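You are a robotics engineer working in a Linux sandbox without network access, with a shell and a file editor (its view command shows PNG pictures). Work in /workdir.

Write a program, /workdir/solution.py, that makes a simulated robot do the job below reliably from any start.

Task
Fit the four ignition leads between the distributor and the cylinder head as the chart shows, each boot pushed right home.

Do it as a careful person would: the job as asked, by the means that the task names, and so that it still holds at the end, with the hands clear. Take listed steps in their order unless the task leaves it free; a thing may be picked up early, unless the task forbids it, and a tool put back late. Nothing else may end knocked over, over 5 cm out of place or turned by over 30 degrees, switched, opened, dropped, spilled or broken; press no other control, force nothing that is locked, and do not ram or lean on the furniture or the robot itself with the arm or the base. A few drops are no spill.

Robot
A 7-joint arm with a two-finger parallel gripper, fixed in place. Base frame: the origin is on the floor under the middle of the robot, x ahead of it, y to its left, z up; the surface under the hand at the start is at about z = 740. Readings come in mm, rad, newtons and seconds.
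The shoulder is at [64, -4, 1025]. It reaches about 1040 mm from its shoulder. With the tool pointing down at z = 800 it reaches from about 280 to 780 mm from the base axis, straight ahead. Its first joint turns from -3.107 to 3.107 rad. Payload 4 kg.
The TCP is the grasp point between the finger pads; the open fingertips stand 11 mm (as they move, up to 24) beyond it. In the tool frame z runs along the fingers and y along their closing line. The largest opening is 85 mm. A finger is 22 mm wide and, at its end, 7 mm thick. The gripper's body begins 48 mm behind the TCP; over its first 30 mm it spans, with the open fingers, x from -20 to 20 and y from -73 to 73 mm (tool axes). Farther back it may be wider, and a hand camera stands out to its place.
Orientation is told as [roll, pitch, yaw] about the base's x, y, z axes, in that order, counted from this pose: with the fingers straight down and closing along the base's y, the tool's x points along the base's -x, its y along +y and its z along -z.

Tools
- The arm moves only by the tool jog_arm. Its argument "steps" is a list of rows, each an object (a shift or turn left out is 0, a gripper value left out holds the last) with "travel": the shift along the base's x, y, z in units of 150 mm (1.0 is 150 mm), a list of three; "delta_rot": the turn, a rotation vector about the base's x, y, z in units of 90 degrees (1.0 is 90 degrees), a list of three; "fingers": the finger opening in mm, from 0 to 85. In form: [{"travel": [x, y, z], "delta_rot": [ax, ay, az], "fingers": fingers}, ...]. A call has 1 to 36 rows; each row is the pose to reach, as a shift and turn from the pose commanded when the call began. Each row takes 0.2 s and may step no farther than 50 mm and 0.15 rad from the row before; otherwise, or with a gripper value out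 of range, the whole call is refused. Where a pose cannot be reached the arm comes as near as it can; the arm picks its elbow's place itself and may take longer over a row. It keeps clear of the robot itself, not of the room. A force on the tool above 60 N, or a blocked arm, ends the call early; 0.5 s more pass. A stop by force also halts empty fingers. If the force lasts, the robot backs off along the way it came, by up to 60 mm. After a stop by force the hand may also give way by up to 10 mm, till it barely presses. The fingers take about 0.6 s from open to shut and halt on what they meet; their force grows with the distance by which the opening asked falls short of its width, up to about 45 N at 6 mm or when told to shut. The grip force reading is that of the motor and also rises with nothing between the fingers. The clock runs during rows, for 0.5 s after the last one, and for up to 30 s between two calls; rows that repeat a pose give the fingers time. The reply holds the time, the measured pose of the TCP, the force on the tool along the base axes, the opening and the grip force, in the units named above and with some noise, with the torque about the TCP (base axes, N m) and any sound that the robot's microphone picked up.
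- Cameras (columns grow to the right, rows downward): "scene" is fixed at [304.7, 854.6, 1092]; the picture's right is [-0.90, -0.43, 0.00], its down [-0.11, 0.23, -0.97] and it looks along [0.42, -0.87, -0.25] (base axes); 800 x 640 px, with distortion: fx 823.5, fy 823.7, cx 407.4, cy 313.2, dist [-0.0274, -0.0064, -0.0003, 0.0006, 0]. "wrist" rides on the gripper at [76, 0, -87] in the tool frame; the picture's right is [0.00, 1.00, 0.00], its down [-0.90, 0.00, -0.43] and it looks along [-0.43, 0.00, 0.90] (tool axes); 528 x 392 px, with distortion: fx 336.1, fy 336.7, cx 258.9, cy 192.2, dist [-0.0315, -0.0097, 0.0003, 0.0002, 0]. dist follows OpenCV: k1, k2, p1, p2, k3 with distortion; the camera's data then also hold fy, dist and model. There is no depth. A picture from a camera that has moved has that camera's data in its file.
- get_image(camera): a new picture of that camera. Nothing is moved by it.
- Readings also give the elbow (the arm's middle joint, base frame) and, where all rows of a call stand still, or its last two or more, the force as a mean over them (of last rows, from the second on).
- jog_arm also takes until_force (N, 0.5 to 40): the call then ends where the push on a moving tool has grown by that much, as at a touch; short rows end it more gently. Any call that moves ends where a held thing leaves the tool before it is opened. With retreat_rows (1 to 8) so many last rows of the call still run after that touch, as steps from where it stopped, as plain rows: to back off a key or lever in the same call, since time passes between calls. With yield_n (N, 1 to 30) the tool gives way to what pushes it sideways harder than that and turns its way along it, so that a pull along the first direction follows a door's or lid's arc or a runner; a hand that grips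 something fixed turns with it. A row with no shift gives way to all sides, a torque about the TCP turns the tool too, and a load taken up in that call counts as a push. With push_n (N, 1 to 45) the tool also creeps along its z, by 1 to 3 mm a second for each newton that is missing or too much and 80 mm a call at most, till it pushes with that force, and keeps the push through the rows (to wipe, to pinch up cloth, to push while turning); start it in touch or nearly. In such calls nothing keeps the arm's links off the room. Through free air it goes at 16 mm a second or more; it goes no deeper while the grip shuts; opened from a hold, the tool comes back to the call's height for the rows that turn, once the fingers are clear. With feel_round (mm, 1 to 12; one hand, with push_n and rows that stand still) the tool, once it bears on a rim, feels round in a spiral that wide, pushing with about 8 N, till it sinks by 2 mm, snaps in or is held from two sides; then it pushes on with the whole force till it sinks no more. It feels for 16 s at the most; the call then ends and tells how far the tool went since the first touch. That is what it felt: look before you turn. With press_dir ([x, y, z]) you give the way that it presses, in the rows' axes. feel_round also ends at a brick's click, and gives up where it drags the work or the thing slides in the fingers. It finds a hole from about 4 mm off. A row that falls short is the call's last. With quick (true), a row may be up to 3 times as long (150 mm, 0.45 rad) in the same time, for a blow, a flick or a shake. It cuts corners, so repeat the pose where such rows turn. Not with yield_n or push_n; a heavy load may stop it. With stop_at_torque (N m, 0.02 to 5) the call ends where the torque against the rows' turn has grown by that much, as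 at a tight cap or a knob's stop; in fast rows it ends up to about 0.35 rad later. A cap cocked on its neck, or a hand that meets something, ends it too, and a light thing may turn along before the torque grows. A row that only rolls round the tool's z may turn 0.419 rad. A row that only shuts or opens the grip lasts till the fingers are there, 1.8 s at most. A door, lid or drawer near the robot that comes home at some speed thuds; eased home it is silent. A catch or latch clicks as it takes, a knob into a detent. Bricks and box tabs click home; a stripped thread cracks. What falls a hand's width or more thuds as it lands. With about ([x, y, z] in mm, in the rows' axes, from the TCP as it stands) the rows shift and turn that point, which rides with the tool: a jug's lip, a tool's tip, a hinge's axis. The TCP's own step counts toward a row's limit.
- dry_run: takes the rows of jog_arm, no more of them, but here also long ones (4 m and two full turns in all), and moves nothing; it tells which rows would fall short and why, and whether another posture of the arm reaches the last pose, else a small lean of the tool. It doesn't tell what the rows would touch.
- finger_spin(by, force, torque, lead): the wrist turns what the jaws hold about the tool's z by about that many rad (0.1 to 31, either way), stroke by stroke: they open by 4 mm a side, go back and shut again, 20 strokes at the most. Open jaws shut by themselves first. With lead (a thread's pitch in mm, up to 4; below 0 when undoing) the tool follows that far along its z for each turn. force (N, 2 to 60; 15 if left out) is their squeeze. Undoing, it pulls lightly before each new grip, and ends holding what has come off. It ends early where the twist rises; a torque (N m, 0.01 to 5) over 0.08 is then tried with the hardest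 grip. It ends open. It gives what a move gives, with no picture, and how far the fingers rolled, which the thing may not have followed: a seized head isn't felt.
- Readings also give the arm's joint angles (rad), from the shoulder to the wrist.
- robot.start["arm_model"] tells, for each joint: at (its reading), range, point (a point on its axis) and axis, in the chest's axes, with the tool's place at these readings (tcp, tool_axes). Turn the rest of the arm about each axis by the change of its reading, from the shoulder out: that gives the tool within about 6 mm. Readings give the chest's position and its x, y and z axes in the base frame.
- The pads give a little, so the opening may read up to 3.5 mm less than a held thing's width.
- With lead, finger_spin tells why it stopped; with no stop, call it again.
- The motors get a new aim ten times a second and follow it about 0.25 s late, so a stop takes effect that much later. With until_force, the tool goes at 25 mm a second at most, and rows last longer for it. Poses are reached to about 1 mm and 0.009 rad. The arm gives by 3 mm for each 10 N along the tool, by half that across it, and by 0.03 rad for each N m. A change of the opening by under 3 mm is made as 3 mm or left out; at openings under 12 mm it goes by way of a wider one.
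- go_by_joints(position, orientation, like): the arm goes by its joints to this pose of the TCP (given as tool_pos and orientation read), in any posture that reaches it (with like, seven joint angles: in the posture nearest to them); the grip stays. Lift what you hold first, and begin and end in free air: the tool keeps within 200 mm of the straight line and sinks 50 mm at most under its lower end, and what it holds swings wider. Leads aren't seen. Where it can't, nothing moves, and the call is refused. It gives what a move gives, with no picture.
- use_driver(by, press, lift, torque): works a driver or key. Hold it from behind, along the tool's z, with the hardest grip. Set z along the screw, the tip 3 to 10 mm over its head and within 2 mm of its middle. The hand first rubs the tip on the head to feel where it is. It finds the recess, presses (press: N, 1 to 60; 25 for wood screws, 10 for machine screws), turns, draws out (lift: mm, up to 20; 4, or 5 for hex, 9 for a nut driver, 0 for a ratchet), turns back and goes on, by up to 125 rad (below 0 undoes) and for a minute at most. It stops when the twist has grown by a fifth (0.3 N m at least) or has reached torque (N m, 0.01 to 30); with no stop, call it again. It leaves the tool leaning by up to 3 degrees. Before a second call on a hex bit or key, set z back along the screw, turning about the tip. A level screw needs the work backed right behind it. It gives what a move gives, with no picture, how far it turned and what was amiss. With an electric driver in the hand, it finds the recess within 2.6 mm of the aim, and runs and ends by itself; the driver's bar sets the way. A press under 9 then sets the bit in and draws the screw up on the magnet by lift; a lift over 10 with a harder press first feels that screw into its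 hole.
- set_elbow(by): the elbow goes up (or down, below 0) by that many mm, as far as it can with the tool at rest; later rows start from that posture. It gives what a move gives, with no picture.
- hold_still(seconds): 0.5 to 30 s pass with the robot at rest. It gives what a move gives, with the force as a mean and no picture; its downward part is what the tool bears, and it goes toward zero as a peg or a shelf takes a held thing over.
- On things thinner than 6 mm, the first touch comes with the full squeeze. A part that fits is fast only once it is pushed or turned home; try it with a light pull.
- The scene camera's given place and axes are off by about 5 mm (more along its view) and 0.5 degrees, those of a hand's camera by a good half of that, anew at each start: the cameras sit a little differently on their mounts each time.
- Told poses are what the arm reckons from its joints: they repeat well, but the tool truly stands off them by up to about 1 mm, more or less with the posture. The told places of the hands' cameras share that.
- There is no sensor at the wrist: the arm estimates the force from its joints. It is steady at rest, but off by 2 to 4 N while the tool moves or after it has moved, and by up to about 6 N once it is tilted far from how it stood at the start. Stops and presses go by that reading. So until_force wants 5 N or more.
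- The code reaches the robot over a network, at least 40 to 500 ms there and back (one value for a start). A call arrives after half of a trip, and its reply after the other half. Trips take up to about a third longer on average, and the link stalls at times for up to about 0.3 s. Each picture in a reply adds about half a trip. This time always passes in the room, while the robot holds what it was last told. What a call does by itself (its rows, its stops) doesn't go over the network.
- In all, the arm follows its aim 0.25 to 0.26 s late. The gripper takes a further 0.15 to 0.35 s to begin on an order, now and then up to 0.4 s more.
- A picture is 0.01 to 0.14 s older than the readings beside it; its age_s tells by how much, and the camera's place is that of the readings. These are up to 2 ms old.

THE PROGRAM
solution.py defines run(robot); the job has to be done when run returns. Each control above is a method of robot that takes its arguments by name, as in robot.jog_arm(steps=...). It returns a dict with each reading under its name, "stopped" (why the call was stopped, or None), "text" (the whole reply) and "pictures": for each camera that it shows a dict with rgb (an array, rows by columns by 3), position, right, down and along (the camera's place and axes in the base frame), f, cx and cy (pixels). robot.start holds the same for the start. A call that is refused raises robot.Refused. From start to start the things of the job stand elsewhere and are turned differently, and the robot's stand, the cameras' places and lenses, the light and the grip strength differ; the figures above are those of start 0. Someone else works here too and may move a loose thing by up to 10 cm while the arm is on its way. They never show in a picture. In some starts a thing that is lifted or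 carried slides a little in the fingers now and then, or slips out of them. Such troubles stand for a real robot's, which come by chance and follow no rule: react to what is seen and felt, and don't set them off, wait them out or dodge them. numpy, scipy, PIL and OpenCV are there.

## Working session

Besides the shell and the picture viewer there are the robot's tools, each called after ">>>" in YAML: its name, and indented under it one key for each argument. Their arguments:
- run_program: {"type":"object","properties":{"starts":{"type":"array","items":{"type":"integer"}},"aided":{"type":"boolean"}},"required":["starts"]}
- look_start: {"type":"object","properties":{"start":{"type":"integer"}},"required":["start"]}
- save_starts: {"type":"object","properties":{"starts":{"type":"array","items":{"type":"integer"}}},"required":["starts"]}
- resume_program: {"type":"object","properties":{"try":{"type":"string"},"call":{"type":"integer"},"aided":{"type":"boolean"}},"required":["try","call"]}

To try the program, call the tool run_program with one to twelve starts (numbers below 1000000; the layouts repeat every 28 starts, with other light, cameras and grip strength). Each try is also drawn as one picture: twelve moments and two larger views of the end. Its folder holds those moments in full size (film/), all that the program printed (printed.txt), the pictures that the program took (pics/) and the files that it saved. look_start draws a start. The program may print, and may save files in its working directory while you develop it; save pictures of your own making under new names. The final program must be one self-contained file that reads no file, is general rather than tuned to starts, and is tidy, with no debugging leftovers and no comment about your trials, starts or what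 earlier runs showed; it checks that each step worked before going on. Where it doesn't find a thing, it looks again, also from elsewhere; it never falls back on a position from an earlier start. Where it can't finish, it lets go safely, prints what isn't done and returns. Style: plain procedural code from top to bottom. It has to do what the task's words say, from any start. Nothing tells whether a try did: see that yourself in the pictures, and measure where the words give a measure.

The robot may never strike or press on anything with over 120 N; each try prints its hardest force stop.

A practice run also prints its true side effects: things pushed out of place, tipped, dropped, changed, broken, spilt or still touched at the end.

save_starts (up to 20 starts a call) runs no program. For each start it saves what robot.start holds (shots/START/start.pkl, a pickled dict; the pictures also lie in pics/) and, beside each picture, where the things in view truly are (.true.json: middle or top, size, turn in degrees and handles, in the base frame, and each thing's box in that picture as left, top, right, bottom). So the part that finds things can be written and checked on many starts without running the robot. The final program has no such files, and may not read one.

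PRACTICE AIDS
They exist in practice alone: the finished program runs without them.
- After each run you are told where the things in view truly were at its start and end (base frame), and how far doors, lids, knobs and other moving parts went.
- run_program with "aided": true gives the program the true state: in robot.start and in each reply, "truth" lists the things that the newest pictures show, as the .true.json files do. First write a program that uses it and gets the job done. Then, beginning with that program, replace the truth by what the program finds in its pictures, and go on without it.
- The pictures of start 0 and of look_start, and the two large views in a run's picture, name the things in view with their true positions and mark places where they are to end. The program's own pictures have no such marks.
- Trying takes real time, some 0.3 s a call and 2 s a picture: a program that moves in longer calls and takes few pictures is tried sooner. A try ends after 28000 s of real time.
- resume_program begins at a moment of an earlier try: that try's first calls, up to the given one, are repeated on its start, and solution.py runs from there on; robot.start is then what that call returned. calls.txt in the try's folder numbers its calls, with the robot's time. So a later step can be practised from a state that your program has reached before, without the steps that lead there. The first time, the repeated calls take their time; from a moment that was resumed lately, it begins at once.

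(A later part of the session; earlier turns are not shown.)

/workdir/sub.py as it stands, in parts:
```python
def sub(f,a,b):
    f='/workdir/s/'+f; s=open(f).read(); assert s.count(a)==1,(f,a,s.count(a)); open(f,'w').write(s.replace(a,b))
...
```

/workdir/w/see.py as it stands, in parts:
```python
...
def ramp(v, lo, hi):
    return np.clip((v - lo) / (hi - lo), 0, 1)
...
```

```bash
cd /workdir && cat s/5job.py
```

```text
# ---------------------------------------------------------------- looking round

def true_err(at, d):  #D
    T = [t for t in S.get('truth') or [] if 'boot' in t['name']]  #D
    if not T: return ''  #D
    c = at - 13 * d; t = min(T, key=lambda t: length(np.array(t['centre']) - c))  #D
    tilt = np.degrees(np.arccos(-d[2]))  #D
    return 'ERR %s tilt %.0f/%s yaw %.0f/%s' % (c - t['centre'], tilt, t.get('tilt'), (bearing(d) + 90) % 180, t.get('yaw'))  #D
#D
#D
def locate_engine(robot):
    """Finds the distributor and the head, then measures their sockets and the camera's mount from close by."""
    R = arm_poses(REST_POSTURE[None])[1][0]
    down = turned(turn_onto(R @ LENS_AXES[:, 2], -UP)) @ R
    for x, y in ((540, 0), (540, 150), (540, -150), (430, 0), (620, 0)):
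        go_to(robot, solve_arm(REST_POSTURE[None], np.array([x, y, BENCH_Z + 320]), down, 20)[0][0])
        views = [take_view(robot)]
        score, S['origin'], S['yaw'] = find_engine(views[0])
        log('engine', score, S['origin'], S['yaw'], posture_now())  #D
        if score > 0.55:
            for *eye, roll in ((70, -150, 220, 90), (-50, -60, 210, 130), (90, 0, 250, 0),
                               (-50, 60, 210, -130), (70, 150, 220, -90)):
                views.append(look(robot, on_bench(*eye), on_bench(70, 0, 60), (roll - 20, roll, roll + 20)))
            if calibrate([v for v in views if v], S['origin'], S['yaw']):
                return True
    return False


def read_chart(robot):
    """The chart as the scene camera shows it, or else the wrist camera from one of several places; or None."""
    chart = chart_in(as_view(robot.start['pictures']['scene']))
    for eye in ((0, 0, 420), (0, 150, 400), (0, -150, 400), (-40, 0, 380)):
        view = None if chart else look(robot, on_bench(*eye), on_bench(284, 0, 170), range(0, 360, 30))
        chart = chart or view and chart_in(view)
    return chart


def note_empty(name):
    S['plugged'].pop(name, None)
    S['home'].discard(name)


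def survey(robot, side=0):
    """Notes the boots and cables on the whole bench, or on the engine and one side; tells whether it could look."""
    zigzag = 20 - 85 * (-1) ** (np.arange(7) + len(S['misses']))
    stations = [(x, y) for x, y in zip(zigzag, np.linspace(-310, 310, 7)) if y * side > -150]
    if on_side(pose_now()[0]) > 0 if side == 0 else side < 0:
        stations.reverse()
    set_fingers(robot, WIDE)
    views = [look(robot, on_bench(x, y, 410), on_bench(45 + 0.2 * x, 0.9 * y)) for x, y in stations]
    views = [v for v in views if v]
    if len(views) < 2:
        return False
    t0 = time.process_time()  #D
    for name in SOCKETS:
        bare = bareness(views, name)
        if bare > 0.55:
            note_empty(name)
        elif bare < 0.42:
            S['plugged'].setdefault(name, 2.0)
    log('   heights', {name: standing_height(views, name) for name in S['home'] if standing_height(views, name) > 2})  #D
    S['home'] = {name for name in S['home'] if standing_height(views, name) < 3.5}
    S['boots'] = read_bench(views)
    log('survey', [v['n'] for v in views], '%.1fs' % (time.process_time() - t0), list(S['fill'].values()))  #D
    for i, b in enumerate(S['boots']): log('  ', i, b['socket'], b['at'] - S['origin'], b['d'], '%.2f' % b.get('score', 1), len(b['cable']), '%.2f' % b.get('link', -1), [j for j, o in enumerate(S['boots']) if o is b['mate']], true_err(b['at'], b['d']))  #D
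    return True


def measure_boot(robot, boot, near):
    """Looks at a boot closely from two sides and corrects its pose; gives the views, or None if it isn't there."""
    target = middle(boot)
    choices = []
    for slope in np.radians((35, 50, 65)):
        for about in range(0, 360, 30):
            back = np.cos(slope) * heading(about) + np.sin(slope) * UP
            if solid_gap(target + np.arange(25, 200, 8.0)[:, None] * back).min() > 12:
                Q, cost = eye_postures(target + 215 * back, target, near, range(0, 360, 30))
                if len(Q):
                    choices.append((Q[np.argmin(cost)], cost.min(), np.cross(back, boot['d'])))
    pairs = [(a, b) for a in choices for b in choices if a is not b]
    if not pairs:
        return None
    pair = min(pairs, key=lambda c: c[0][1] + 1.05 * c[1][1] - 8 * min(length(np.cross(c[0][2], c[1][2])), 0.8))
    views = [take_view(robot) for q, _, _ in pair if travel(robot, q)]
    if boot['socket']:
        guesses = S['sockets'][boot['socket']] + np.outer(np.arange(0, PIN, 2), UP)
        boot['at'] = max(guesses, key=lambda at: sum(outline_match(v, at, -UP) for v in views))
    at, d = fit_boot(views, boot['at'], boot['d'], (6.0, 0.3))
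    score = boot_score(views, at[None], d[None])[0]  #D
    log('measure', [v['n'] for v in views], 'q %.2f' % length(np.cross(pair[0][2], pair[1][2])), at - boot['at'], d - boot['d'], '%.2f' % score, at, d, true_err(at, d))  #D
    if len(views) < 2 or (max if boot['socket'] else min)(outline_match(v, at, d) for v in views) < 0.3:
        return None
    boot['at'], boot['d'] = at, d
    return views


# ---------------------------------------------------------------- handling a lead

def close_on(robot, plan, pose):
    """Feels its way to the gripping pose, down to the bench if that is near, and shuts the fingers there."""
    hold = plan['hold']
    gap = (pose[0] + hand_model(plan['width'])[0] @ pose[1].T)[:, 2].min() - BENCH_Z
    deep = backed(pose, hold, 0, -gap - 0.8) if -2 < gap < 2.5 else pose
    if move(robot, [backed(pose, hold, 3)], step=5, until_force=8) and move(robot, [deep] * 2):
        log('at', pose_now()[0] - pose[0], force_now())  #D
        set_fingers(robot, 0)
        log('shut', S['reply']['grip_width'], S['reply']['gripper_force'], pose_now()[0] - pose[0], force_now())  #D


def approach(robot, plan):
    """Brings the open fingers to just short of the planned grip; tells whether they arrived."""
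    set_fingers(robot, plan['width'])
    stops = [backed(plan['pose'], plan['hold'], distance) for distance in (45, 22)]
    return travel(robot, plan['posture']) and move(robot, stops, step=15)


def holding():
    return SHUT - 3 < S['reply']['grip_width'] < SHUT + 2.5


def pick(robot, plan, views):
    """Grips the planned boot after a last look at it; gives its place in the hand, or None."""
    boot, hold = plan['boot'], plan['hold']
    view = take_view(robot)
    at, d = fit_boot(views + [view], boot['at'], boot['d'], (3.0, 0.1), (2.5, 1.5))
    log('pre', view['n'], at - boot['at'], d - boot['d'], true_err(at, d))  #D
    if outline_match(view, at, d) > 0.35:
        close_on(robot, plan, hold_pose(hold, at, d, plan['pose'][1] @ hold['out']))
    p, R = pose_now()
    return dict(hold, at=(at - p) @ R * (1, 0, 1), d=unit(d @ R * (1, 0, 1))) if holding() else None


def carry(robot, way, pull=12):
    """Takes the hand along a way, but stops where a cable holds it back; tells whether it arrived."""
    arrived = move(robot, way, step=16, turn=0.1, until_force=pull)
    S['tugs'] += bool(S['reply']['stopped'])
    return arrived


def rise(robot):
    travel(robot, raised(posture_now(), max(BENCH_Z + 270 - pose_now()[0][2], 10)))


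def let_go(robot, hold, width=AJAR):
    """Opens the fingers and lifts the hand off, sidestepping if a cable catches it; gives a view of what it left."""
    pose = pose_now()
    set_fingers(robot, width)
    move(robot, [backed(pose, hold, 25)], step=8)
    view = take_view(robot)
    p, R = backed(pose, hold, 45)
    move(robot, [(p, R)], step=15)
    for aside in np.outer((0, 50, -50, 90, -90), R[:, 1]):
        way = between([(p, R), (p + aside, R), (p + aside + 70 * UP, R)], 15, 1)
        if aside.any() and hand_room(*stacked(way), width).min() < 0:
            continue
        if carry(robot, way, 8):
            break
        robot.get_image(camera='scene'); S['calls'] += 1  #D
        move(robot, [(p, R)], step=15)
    rise(robot)
    return view


def put_back(robot, plan):
    """Retraces the planned way with whatever is still held, and lets go where it was picked."""
    rows = between([backed(plan['pose'], plan['hold'], 0, 3)] * 2 + plan['way'], 16, 0.1)
    (p, R), (here, axes) = stacked(rows), pose_now()
    nearest = np.argmin(length(p - here) + 100 * length(turn_of(R @ axes.T)))
    if S['reply']['grip_width'] > 2:
        move(robot, rows[nearest::-1])
    if S['reply']['grip_width'] > 2:
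        let_go(robot, plan['hold'], plan['width'])
    else:
        rise(robot)


def shift_lead(robot, boots):
    """Lays a loose lead out beside the engine, where its boots are easy to take."""
    plan = plan_shift(boots)
    S['misses'].append(plan and plan['pose'])
    if not plan or not approach(robot, plan):
        return rise(robot)
    take_view(robot)  #D
    close_on(robot, plan, plan['pose'])
    if not 2 < S['reply']['grip_width'] < SHUT + 2.5:
        let_go(robot, plan['hold'], plan['width'])
    elif carry(robot, plan['way']):
        let_go(robot, plan['hold'])
    else:
        put_back(robot, plan)


# ---------------------------------------------------------------- pushing a boot home

def seen_in_hand(robot, hold):
    """The held boot's shoulder and direction in the tool frame; its tilt shows only from the cable's side."""
    view = take_view(robot)
    p, R = pose_now()
    doubt = (3.0, 0.3 if hold['kind'][1] else 0.03)
    at, d = fit_boot([view], p + R @ hold['at'], R @ hold['d'], doubt, (5.0, 3.0, 2.5, 1.5, 1.5))
    log('hand', view['n'], (at - p) @ R - hold['at'], d @ R - hold['d'], S['reply']['grip_width'], true_err(p + R @ hold['at'], R @ hold['d']))  #D
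    return (at - p) @ R * (1, 0, 1), unit(d @ R * (1, 0, 1))


def after_sliding(robot, hold):
    """The hold, corrected by how far the boot is seen to have slid in the fingers."""
    at, d = seen_in_hand(robot, hold)
    if length(at - hold['seen'][0]) < 1 and length(d - hold['seen'][1]) < 0.035:
        return hold
    return dict(hold, at=hold['at'] + at - hold['seen'][0], d=unit(hold['d'] + d - hold['seen'][1]), seen=(at, d))


def shoulder_height(hold, name):
    p, R = pose_now()
    return (p + R @ hold['at'] - S['sockets'][name])[2]


def ease_off(robot, rest):
    """Takes the load off the held boot."""
    for _ in range(6):
        push = force_now() - rest
        if length(push) < 4:
            break
        nudge(robot, np.clip(push * (0.2, 0.2, 0.4), -10, 10))


def wiggle(robot):
    """Rocks the held boot once round, so that its pin doesn't bind."""
    circle = [1.3 * heading(angle) for angle in range(0, 361, 45)] + [np.zeros(3)] * 2
    jog(robot, [{'travel': (shift / 150).tolist()} for shift in circle])


def press(robot, hold, name, rest):
    """Pushes the boot straight down, giving way sideways; tells whether it went 'home', met the 'rim' or 'stuck'."""
    snaps, outcome = S['snaps'], 'stuck'
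    push = shift = np.zeros(3)
    for _ in range(30):
        shift = np.r_[0.2 * push[:2] + 0.5 * shift[:2], -3.0] if push[2] > 2 else -3.0 * UP
        stopped = nudge(robot, shift)['stopped']
        push, height = force_now() - rest, shoulder_height(hold, name)
        log('   push', shift, push, 'sh', pose_now()[0] + pose_now()[1] @ hold['at'] - S['sockets'][name], S['reply']['grip_width'])  #D
        if push[2] > 18 and height > 9.5:
            outcome = 'rim'
        elif push[2] > 30 and S['snaps'] == snaps:
            wiggle(robot)
            log('   push wiggled', force_now() - rest, 'sh', pose_now()[0] + pose_now()[1] @ hold['at'] - S['sockets'][name])  #D
        if outcome == 'rim' or S['snaps'] > snaps or push[2] > 49 or height < -6 or stopped:
            break
    if S['snaps'] > snaps:
        nudge(robot, -np.clip(0.75 * (42 - push[2]), 1, 7) * UP)
        log('   push last', force_now() - rest, shoulder_height(hold, name))  #D
        wiggle(robot)
        log('   push final', force_now() - rest, shoulder_height(hold, name))  #D
    ease_off(robot, rest)
    log('press', name, 'home' if S['snaps'] > snaps else outcome, force_now() - rest)  #D
    return 'home' if S['snaps'] > snaps else outcome


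def pull_out(robot, hold, name):
    """Draws the held boot straight up, giving way sideways; tells whether it came out of its socket."""
    shift = np.zeros(3)
    for _ in range(16):
        shift = np.r_[0.2 * force_now()[:2] + 0.5 * shift[:2], 4.0]
        if nudge(robot, shift)['stopped']:
            break
        log('   pull', shift, force_now(), shoulder_height(hold, name))  #D
        if force_now()[2] < -25:
            wiggle(robot)
        if shoulder_height(hold, name) > PIN:
            note_empty(name)
            return True
    return False


def tipped(hold, degrees):
    """The hold with the boot turned between the pads, its pin toward the hand."""
    swing = turned(np.radians(degrees) * unit(np.cross(hold['d'], hold['out'])))
    return dict(hold, at=hold['at'] + BODY / 2 * (swing @ hold['d'] - hold['d']), d=swing @ hold['d'])


def plug_in(robot, hold, name):
    """Sets the held boot over its socket and presses it in, trying round the spot if it meets the rim."""
    socket, lean = S['sockets'][name], unit(pose_now()[1] @ hold['out'] * (1, 1, 0))
    for tilt, aside in ((0, 0), (4.5, 0), (-4.5, 0), (9, 0), (0, 2), (0, -2), (14, 0), (-9, 0), (-14, 0)):
        hold = after_sliding(robot, hold)
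        guess = tipped(hold, tilt)
        hover = hold_pose(guess, socket + aside * np.cross(UP, lean) + HOVER * UP, -UP, lean)
        if not (move(robot, [hover] * 2, step=6) and holding()):
            break
        nudge(robot, -3 * UP)
        rest = force_now()
        outcome = press(robot, guess, name, rest)
        if outcome == 'stuck' and holding():
            fresh = make_hold(*hold['kind'][:2], 9.0)
            set_fingers(robot, NARROW)
            move(robot, [hold_pose(fresh, socket + 5 * UP, -UP, lean)] * 2, step=6)
            set_fingers(robot, 0)
            outcome = press(robot, fresh, name, rest) if holding() else 'stuck'
        if outcome != 'rim':
            return outcome
        move(robot, [hover] * 2, step=6)
    return 'rim'


# ---------------------------------------------------------------- the job

def boots_for(name):
    """The boots that may go into a socket: the one that stands in it, its lead's free end, or else any loose lead's."""
    root = S['partner'][name]
    if name in S['plugged']:
        boots = [b for b in S['boots'] if b['socket'] == name]
    else:
        boots = [b for b in S['boots'] if not b['socket']]
    return [b for b in boots if (b['mate'] and b['mate']['socket']) == (root if root in S['plugged'] else None)]


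def seat_boot(robot, plan, hold, name):
    """Brings the held boot to its socket, pushes it home and notes how it sits.

    A boot that stands there already is first taken out if it has jammed, or if its lead is to be laid anew.
    """
    hold['seen'] = seen_in_hand(robot, hold)
    jammed = S['plugged'].get(name, 0) > 2 and len(S['misses']) % 3 == 0
    anew = jammed or not is_fitted(plan['boot'])
    if name in S['plugged'] and not (anew and pull_out(robot, hold, name)):
        outcome = press(robot, hold, name, np.zeros(3))
    else:
        arrived = carry(robot, plan['way'])
        robot.get_image(camera='scene'); S['calls'] += 1  #D
        if S['reply']['grip_width'] < 2:
            S['misses'].pop()
        outcome = plug_in(robot, hold, name) if arrived and holding() else 'rim'
    if outcome == 'rim':
        return put_back(robot, plan)
    height = standing_height([let_go(robot, hold)], name)
    log('seated', name, outcome, height)  #D
    robot.get_image(camera='scene'); S['calls'] += 1  #D
    S['plugged'][name] = max(height, 0)
    if height < (4.5 if outcome == 'home' else 1.5):
        S['plugged'][name] = 0
        S['home'].add(name)
        S['misses'].clear()


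def fit_end(robot, name):
    """One try to fit a boot in a socket; a loose lead that lies awkwardly is only laid out for the next try."""
    boots = boots_for(name)
    loose = not {name, S['partner'][name]} & set(S['plugged'])
    limit = min(6 + 4 * len(S['misses']), 16) if loose else 14
    plan = plan_fit(boots, name, limit)
    if loose and not plan:
        return shift_lead(robot, boots)
    miss = plan and plan['pose']
    views = plan and measure_boot(robot, plan['boot'], plan['posture'])
    plan = views and plan_fit([plan['boot']], name, limit + 3)
    S['misses'].append(plan['pose'] if plan else miss)
    if not plan or not approach(robot, plan):
        return rise(robot)
    hold = pick(robot, plan, views)
    if not hold:
        return let_go(robot, plan['hold'], plan['width'])
    tugs = S['tugs']
    seat_boot(robot, plan, hold, name)
    if S['tugs'] > tugs:
        # A tug on the cable can lift its boots, so both have to be pressed again.
        S['home'] -= {name, S['partner'][name]}


def fit_lead(robot, letter):
    """Fits the lead from a distributor socket to its cylinder, one end after the other, in up to ten tries."""
    ends = (letter, S['partner'][letter])
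    S['misses'].clear()
    for _ in range(10):
        if S['home'].issuperset(ends):
            break
        if not survey(robot, free_side(letter) if letter in S['plugged'] and not S['misses'] else 0):
            continue
        name, other = sorted(ends, key=lambda end: (end in S['home'], end in S['plugged']))
        if len(S['misses']) % 4 == 3 and other in S['plugged'] and name not in S['plugged']:
            # The free end can't be had: the fitted end is taken out, so that the lead is laid anew.
            name = other
        log('=====', name, len(S['misses']))  #D
        fit_end(robot, name)


def run(robot):
    S.update(reply=robot.start, arm=read_arm(robot.start), mount=np.zeros(6), hands={}, snaps=0, tugs=0,
             boots=[], plugged={}, home=set(), misses=[])
    if not locate_engine(robot):
        print('Not done: the distributor and the cylinder head were not found; no lead is fitted.')
        return
    chart = read_chart(robot)
    if not chart:
        print('Not done: the chart could not be read; no lead is fitted.')
        return
    S['partner'] = {**chart, **{digit: letter for letter, digit in chart.items()}}
    for _ in range(3):
        for letter in sorted(chart, key=chart.get):
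            fit_lead(robot, letter)
        survey(robot)
        if len(S['home']) == len(SOCKETS):
            break
    travel(robot, REST_POSTURE)
    for letter, digit in sorted(chart.items()):
        if S['home'] >= {letter, digit}:
            print(f'Lead {letter}-{digit} is fitted.')
        else:
            print(f'Not done: lead {letter}-{digit} is not home at both ends.')
```

```bash
cd /workdir && cat build.py && cat w/x4.py && cat sub.py && grep -n "def ramp" -A3 s/*.py; ls runs/033_start300 runs/036_start300; cat w/sm.py
```

```text
import glob,sys,re
src=''.join(open(f).read() for f in sorted(glob.glob('/workdir/s/[0-9]*.py')))
if 'final' in sys.argv:
    src=''.join(l for l in src.splitlines(True) if not l.rstrip().endswith('#D'))
for a in sys.argv[1:]:
    if a.endswith('.py'):
        src+='''

def resume(robot, name, n):
    with open('/workdir/runs/%s/meta.pkl' % name, 'rb') as f:
        for _ in range(n): m = pickle.load(f)
    S.update(m); S.update(reply=robot.start, hands={}, npic=0, snaps=0, tugs=0)
    if 'fitted' in m: S.update(plugged=dict.fromkeys(S['fitted'],0),home=set(S['fitted']),misses=[],partner=dict(zip('ABCD1342','1342ABCD')))

'''+open(a).read()
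compile(src,'solution.py','exec')
open('/workdir/solution.py','w').write(src)
print(len(src.splitlines()),'lines')
def run(robot):
    resume(robot, '030_start20', 95)
    S['arm'] = read_arm(robot.start) if 'arm_model' in robot.start else S['arm']
    hold = make_hold(35, False, 5.8)
    p, R = pose_now()
    print(hold['at'], (S['sockets']['C'] + HOVER * UP - p) @ R)
    hold['at'] = (np.array([566.4, 81.4, 831 - 13]) - p) @ R * (1, 0, 1)
    print(hold['at'])
    S['mount'] = np.zeros(6)
    hold['seen'] = seen_in_hand(robot, hold)
    print(plug_in(robot, hold, 'C'))
    seen_in_hand(robot, hold)
def sub(f,a,b):
    f='/workdir/s/'+f; s=open(f).read(); assert s.count(a)==1,(f,a,s.count(a)); open(f,'w').write(s.replace(a,b))
def redef(f,name,new):
    """replace a whole top-level function"""
    import re
    f='/workdir/s/'+f; s=open(f).read()
    m=re.search(r'^def %s\(.*?(?=^\n\n(def |# ---)|\Z)'%name,s,re.S|re.M); assert m,name
    end=m.end(); body=s[m.start():end]
    tail='\n\n' if end==len(s) and body.endswith('\n\n\n') else ''
    if not new.strip(): s=s[:m.start()]+s[end:].lstrip('\n')
    else: s=s[:m.start()]+new.strip('\n')+'\n'+tail+s[end:]
    open(f,'w').write(s)
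s/0head.py:60:def ramp(v, zero, one):
s/0head.py-61-    return np.clip((v - zero) / (one - zero), 0, 1)
s/0head.py-62-
s/0head.py-63-
runs/033_start300:
calls.txt
film.png
printed.txt
solution.py

runs/036_start300:
calls.txt
film
film.png
log.txt
meta.pkl
pics
printed.txt
solution.py
import sys,glob,re,numpy as np
def nums(s): return [float(x) for x in re.findall(r'-?\d+\.?\d*(?:e-?\d+)?',s)]
for d in sorted(glob.glob('/workdir/runs/%s*'%sys.argv[1]),key=lambda d:int(d.split('start')[1])):
    out=[]
    try: L=open(d+'/log.txt').read().splitlines()
    except FileNotFoundError: continue
    for l in L:
        m=re.match(r' *(\d+) +([\d.]+) +(.*)',l)
        if not m: continue
        c,t,s=m.groups()
        if s.startswith('====='): out.append('| %s@%s'%(s.split()[1],c))
        elif s.startswith('plan '):
            k=re.search(r"kind \((\d+), (\w)\w+, ([\d.]+)\).*static ([\d.]+) carry ([\d.]+) strain ([\d.]+)",s)
            if out and out[-1].startswith('k'): out.pop()
            out.append('k%s%s/%.0f=%.0f'%(k[1],'f'*(k[2]=='T'),float(k[3]),float(k[4])+float(k[5])+float(k[6])) if k else 'NOPLAN')
        elif s.startswith('shift plan'): out.append('SHIFT'+('-none' if s.endswith('None') else ''))
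        elif s.startswith('jog:'):
            if 'None snap' in s: out.append('%.0fN'%nums(s)[-1])
            else: out.append('<%s@%s>'%(s[5:s.index('[')].replace('None','').strip()[:40],c))
        elif s.startswith('press') and 'home' not in s: out.append(s.split()[2].upper())
        elif s.startswith('routes') and min(nums(s))>0: out.append('route%.0f@%s'%(min(nums(s)),c))
        elif s.startswith('refused'): out.append('refused@'+c)
        elif s.startswith('no view'): out.append('noview')
        elif s.startswith('gbj off') and not s.endswith('None'): out.append('GBJSTOP@'+c)
        elif s.startswith('hand') and np.linalg.norm(nums(s)[1:4])>1.3: out.append('slid%.1f'%np.linalg.norm(nums(s)[1:4]))
        elif s.startswith('short') and np.linalg.norm(nums(s)[:3])>4: out.append('short%.0f@%s'%(np.linalg.norm(nums(s)[:3]),c))
        elif s.startswith('seated') and abs(nums(s.split()[-1])[0])>1.2: out.append('h%.1f'%float(s.split()[-1]))
    pr=open(d+'/printed.txt').read()
    print(d.split('/')[-1],t,'s',pr.count('is fitted'),'fitted',' '.join(out))
```

```bash
cd /workdir && cat runs/036_start300/printed.txt | cut -c1-200 | head -80
```

```text
[ 3.    0.   33.88] [ 3.25  1.33 34.32]
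[ 3.4   0.   33.33]
home
```

```bash
cd /workdir && cut -c1-200 runs/036_start300/log.txt | head -90; ls runs/030_start20; sed -n 540,640p runs/033_start300/calls.txt | cut -c1-140 | head -30
```

```text
  2 1162.5 hand 1 [2.82 0.56 1.62] [-0.  0.  0.] 16.0 ERR [0.04 0.03 0.  ] tilt 0/10 yaw 22/-164.0
  4 1164.1 hand 2 [2.89 0.47 1.66] [-0.  0.  0.] 16.0 ERR [0.14 0.03 0.  ] tilt 0/10 yaw 22/-164.0
  7 1168.0    push [-0. -0. -3.] [-0.6 -0.4 -0.7] sh [ 0.03  0.   15.13] 16.0
  8 1169.1    push [-0. -0. -3.] [-1.4 -0.1  2.8] sh [ 0.19  0.   13.16] 16.0
  9 1170.2    push [-0.28 -0.02 -3.  ] [-2.7 -0.2  7.9] sh [ 0.26 -0.11 13.23] 16.0
 10 1171.3    push [-0.68 -0.05 -3.  ] [-1.5 -1.1 12.7] sh [ 0.55 -0.17 13.16] 16.0
 11 1172.5    push [-0.64 -0.25 -3.  ] [-2.1 -0.7 17.9] sh [ 0.76 -0.26 13.11] 16.0
 12 1173.6    push [-0.74 -0.26 -3.  ] [-1.4 -1.7 21.9] sh [ 1.81 -0.89 12.9 ] 16.0
 14 1176.1 press C rim [ 2.7 -0.3  1.6]
 15 1177.5    short [-2.02  0.11 -2.52] [ 0.01  0.01 -0.  ] [0.63 0.59 0.2  2.06 1.2  0.41 1.03]
 17 1178.7 hand 3 [2.91 0.17 1.67] [-0.  0.  0.] 16.0 ERR [ 0.21 -0.1  -0.49] tilt 1/12 yaw 49/-163.0
 20 1182.5    push [-0. -0. -3.] [ 0.8  0.4 -0.3] sh [-0.09 -0.17 14.93] 16.0
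 21 1183.7    push [-0. -0. -3.] [ 1.2 -0.1  1.4] sh [ 0.17  0.03 13.17] 16.0
 22 1184.8    push [-0. -0. -3.] [ 0.  -0.4  8. ] sh [ 0.37 -0.17 13.12] 16.0
 23 1186.0    push [ 0.   -0.08 -3.  ] [-1.  -0.6 14. ] sh [ 0.86 -0.43 12.99] 16.0
 24 1187.2    push [-0.2  -0.16 -3.  ] [ 0.5 -1.8 17. ] sh [ 1.6  -0.76 12.58] 16.0
 25 1188.4    push [-0.   -0.44 -3.  ] [ 2.3 -3.  17.9] sh [ 3.65 -2.29 11.51] 16.0
 26 1189.5    push [ 0.46 -0.82 -3.  ] [ 1.8 -1.8 17.3] sh [ 4.48 -2.99  8.38] 16.0
 27 1190.7    push [ 0.59 -0.77 -3.  ] [-1.5 -1.  22.4] sh [ 4.52 -2.92  8.12] 16.0
 28 1191.8    push [-0.01 -0.58 -3.  ] [-1.9  0.1 28.1] sh [ 4.49 -2.8   7.81] 16.0
 29 1193.0    push [-0.38 -0.27 -3.  ] [-3.6  0.1 34. ] sh [ 4.51 -2.68  7.6 ] 16.0
 30 1195.9    push wiggled [-3.8  0.3 34.2] sh [ 4.46 -2.75  7.36]
 31 1197.1    push [-0.91 -0.12 -3.  ] [-3.8  1.5 37.7] sh [ 4.12 -2.49  7.03] 16.0
 32 1200.0    push wiggled [-6.4  2.9 34.4] sh [ 2.13 -0.84  3.6 ]
 33 1201.2    push [-1.22  0.24 -3.  ] [-5.7  3.3 36.2] sh [ 1.65 -0.7   2.76] 16.0
 34 1204.1    push wiggled [-6.4  3.  34.9] sh [ 1.17 -0.63  1.02]
 35 1205.3    push [-1.75  0.78 -3.  ] [-5.5  2.6 38. ] sh [ 1.39 -0.84  0.39] 16.0
 36 1208.2    jog: None snap [-2.2  3.6 35.2]
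 36 1208.2    push wiggled [-4.4  2.6 33.5] sh [ 1.03 -0.73 -1.64]
 37 1209.4    push last [-5.6  2.8 38.9] -2.005773880700758
 38 1212.3    push final [-5.4  2.9 39.3] -2.0060530047149996
 42 1217.0 press C home [3.2 0.5 0.4]
 44 1218.2 hand 4 [2.41 0.   1.39] [ 0.  0. -0.] 16.0 ERR [-0.21  0.21 -1.8 ] tilt 5/2 yaw 57/-163.0
calls.txt
film.png
log.txt
meta.pkl
printed.txt
solution.py
540 1107.0 s hold_still
541 1107.3 s get_image
542 1130.2 s jog_arm
543 1144.6 s jog_arm
544 1159.6 s jog_arm
545 1160.8 s hold_still
546 1161.2 s get_image
547 1162.4 s jog_arm
548 1163.6 s jog_arm
549 1164.7 s jog_arm
550 1165.9 s jog_arm
551 1167.0 s jog_arm
552 1168.1 s jog_arm
553 1169.3 s jog_arm
554 1170.4 s jog_arm
555 1171.5 s jog_arm
556 1172.9 s jog_arm
557 1174.1 s hold_still
558 1174.3 s get_image
559 1175.6 s jog_arm
560 1176.8 s jog_arm
561 1177.9 s jog_arm
562 1179.1 s jog_arm
563 1180.3 s jog_arm
564 1181.4 s jog_arm
565 1182.5 s jog_arm
566 1183.7 s jog_arm
567 1184.8 s jog_arm
568 1186.0 s jog_arm
569 1187.4 s jog_arm
```

```bash
cd /workdir && python3 - <<'E'
exec(open('sub.py').read())
sub('5job.py',"if push[2] > 18 and height > 9.5:","if height > 9.5 and push[2] > 18 - 7 * ramp(height, 11, 12.5):")
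sub('5job.py',"((0, 0), (4.5, 0), (-4.5, 0), (9, 0), (0, 2), (0, -2), (14, 0), (-9, 0), (-14, 0))","((0, 0), (5, 0), (10, 0), (-5, 0), (15, 0), (0, 2), (0, -2), (20, 0), (-10, 0))")
E
python3 build.py w/x4.py
```

```text
1692 lines
```

>>> resume_program:
  try: "033_start300"
  call: 546
  aided: true

```text
start 300: the program ran to its end; ended at 1211 s after 44 calls; force stops 0; side effects: ig lead0 is still touched; picture: runs/037_start300/film.png
truly, at the start (base frame, mm): ignition lead middle [683.0, 235.0, 755.0]; ignition lead boot middle [539.0, 221.0, 747.0], turned 89.0 degrees; ignition lead boot middle [808.0, 214.0, 748.0], turned 76.0 degrees; ignition lead middle [648.0, 402.0, 744.0]; ignition lead boot middle [519.0, 366.0, 747.0], turned 95.0 degrees; ignition lead boot middle [782.0, 390.0, 747.0], turned 95.0 degrees; ignition lead middle [658.0, -68.0, 744.0]; ignition lead boot middle [534.0, -17.0, 747.0], turned 78.0 degrees; ignition lead middle [731.0, -234.0, 744.0]; ignition lead boot middle [596.0, -240.0, 747.0], turned 103.0 degrees; ignition lead boot middle [853.0, -179.0, 747.0], turned 103.0 degrees
truly, at the end (base frame, mm): ignition lead middle [618.0, 16.0, 842.0]; ignition lead boot middle [711.0, -49.0, 767.0], turned 155.0 degrees; ignition lead boot middle [567.0, 82.0, 809.0], turned -164.0 degrees; ignition lead middle [696.0, 164.0, 867.0]; ignition lead boot middle [724.0, 212.0, 815.0], turned -124.0 degrees; ignition lead boot middle [623.0, 138.0, 809.0], turned -38.0 degrees; ignition lead middle [641.0, 122.0, 861.0]; ignition lead boot middle [567.0, 138.0, 809.0], turned -7.0 degrees; ignition lead boot middle [724.0, 143.0, 815.0], turned -115.0 degrees; ignition lead middle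 [690.0, 102.0, 872.0]; ignition lead boot middle [623.0, 82.0, 809.0], turned 68.0 degrees; ignition lead boot middle [724.0, 76.0, 815.0], turned -110.0 degrees
[ 3.    0.   33.88] [ 3.25  1.33 34.32]
[ 3.4   0.   33.33]
home
```

```bash
cd /workdir && cut -c1-200 runs/037_start300/log.txt | head -90
```

```text
  2 1162.5 hand 1 [2.82 0.56 1.62] [-0.  0.  0.] 16.0 ERR [0.04 0.03 0.  ] tilt 0/10 yaw 22/-164.0
  4 1164.1 hand 2 [2.89 0.47 1.66] [-0.  0.  0.] 16.0 ERR [0.14 0.03 0.  ] tilt 0/10 yaw 22/-164.0
  7 1168.0    push [-0. -0. -3.] [-0.6 -0.3 -0.6] sh [ 0.03  0.   15.13] 16.0
  8 1169.1    push [-0. -0. -3.] [-1.4 -0.1  2.8] sh [ 0.19  0.   13.16] 16.0
  9 1170.2    push [-0.28 -0.02 -3.  ] [-2.7 -0.2  7.9] sh [ 0.26 -0.11 13.23] 16.0
 10 1171.3    push [-0.68 -0.05 -3.  ] [-1.5 -1.1 12.7] sh [ 0.55 -0.17 13.16] 16.0
 11 1172.5 press C rim [ 0.9 -0.9  3.1]
 12 1173.8    short [-1.52 -0.19 -1.92] [-0.  0. -0.] [0.64 0.59 0.21 2.06 1.21 0.42 1.02]
 14 1175.1 hand 3 [3.13 0.19 1.79] [-0.  0.  0.] 16.0 ERR [-0.25 -0.46  0.22] tilt 0/10 yaw 113/-164.0
 17 1179.2    push [-0. -0. -3.] [ 0.8  0.3 -0.5] sh [ 0.16  0.47 15.09] 16.0
 18 1180.3    push [-0. -0. -3.] [0.3 0.1 0.9] sh [ 0.24  0.7  13.32] 16.0
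 19 1181.4    push [-0. -0. -3.] [-1.1  0.   7. ] sh [ 0.35  0.57 13.29] 16.0
 20 1182.6    push [-0.22  0.   -3.  ] [-1.1  0.  13.3] sh [ 0.89  0.34 13.18] 16.0
 21 1183.8 press C rim [ 2.8 -0.2  2.3]
 22 1185.1    short [-1.12  0.38 -1.84] [-0.    0.01  0.01] [0.84 0.64 0.43 2.11 1.36 0.35 0.8 ]
 24 1186.4 hand 4 [ 3.27 -0.1   1.87] [-0.01  0.    0.  ] 16.0 ERR [0.14 0.02 0.08] tilt 5/7 yaw 53/-164.0
 27 1190.4    push [-0. -0. -3.] [ 1.7  0.1 -0.1] sh [-0.33 -0.52 15.2 ] 16.0
 28 1191.5    push [-0. -0. -3.] [ 1.5 -0.7  0.6] sh [-0.03 -0.62 12.1 ] 16.0
 29 1192.7    push [-0. -0. -3.] [ 1.3 -0.9  3.9] sh [ 0.36 -0.48 10.87] 16.0
 30 1193.8    push [ 0.26 -0.18 -3.  ] [-0.3 -0.3  9.4] sh [ 0.47 -0.4  10.05] 16.0
 31 1194.9    push [ 0.07 -0.15 -3.  ] [-1.  -0.3 13.7] sh [ 0.1  -0.49  9.17] 16.0
 32 1196.0    push [-0.17 -0.14 -3.  ] [-0.6 -1.1 12.9] sh [ 0.21 -0.12  5.59] 16.0
 33 1197.1    push [-0.2  -0.29 -3.  ] [-2.9  0.1 18.5] sh [ 0.13 -0.17  5.18] 16.0
 34 1198.2    push [-0.68 -0.12 -3.  ] [-3.   1.6 20.7] sh [ 0.25 -0.34  4.74] 16.0
 35 1199.4    push [-0.94  0.26 -3.  ] [-2.5  1.9 23.3] sh [ 0.12 -0.53  2.92] 16.0
 36 1200.5    jog: None snap [ 0.2  2.6 23.6]
 36 1200.5    push [-0.97  0.51 -3.  ] [-0.4  1.1 22.9] sh [-0.24 -0.5  -0.26] 16.0
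 37 1201.7    push last [-3.5  1.6 35.4] -0.36997106083117615
 38 1204.6    push final [-3.7  1.4 35.7] -0.5113008391467702
 42 1209.4 press C home [ 2.8 -0.4  0.1]
 44 1210.6 hand 5 [ 3.12 -0.    1.79] [-0.01 -0.    0.  ] 16.0 ERR [ 0.41 -0.39 -0.14] tilt 10/1 yaw 60/-164.0
```

```bash
cd /workdir && python3 build.py final && python3 w/lint.py && cp solution.py solution_final_v3.py && diff solution.py solution_final_v2.py; cp -r s s_bak7
```

```text
1612 lines
unused top {'run'}
['arm', 'boots', 'hands', 'home', 'misses', 'mount', 'origin', 'partner', 'plugged', 'reply', 'snaps', 'sockets', 'tugs', 'yaw']
1455c1455
<         if height > 9.5 and push[2] > 18 - 7 * ramp(height, 11, 12.5):
---
>         if push[2] > 18 and height > 9.5:
1492c1492
<     for tilt, aside in ((0, 0), (5, 0), (10, 0), (-5, 0), (15, 0), (0, 2), (0, -2), (20, 0), (-10, 0)):
---
>     for tilt, aside in ((0, 0), (4.5, 0), (-4.5, 0), (9, 0), (0, 2), (0, -2), (14, 0), (-9, 0), (-14, 0)):
```

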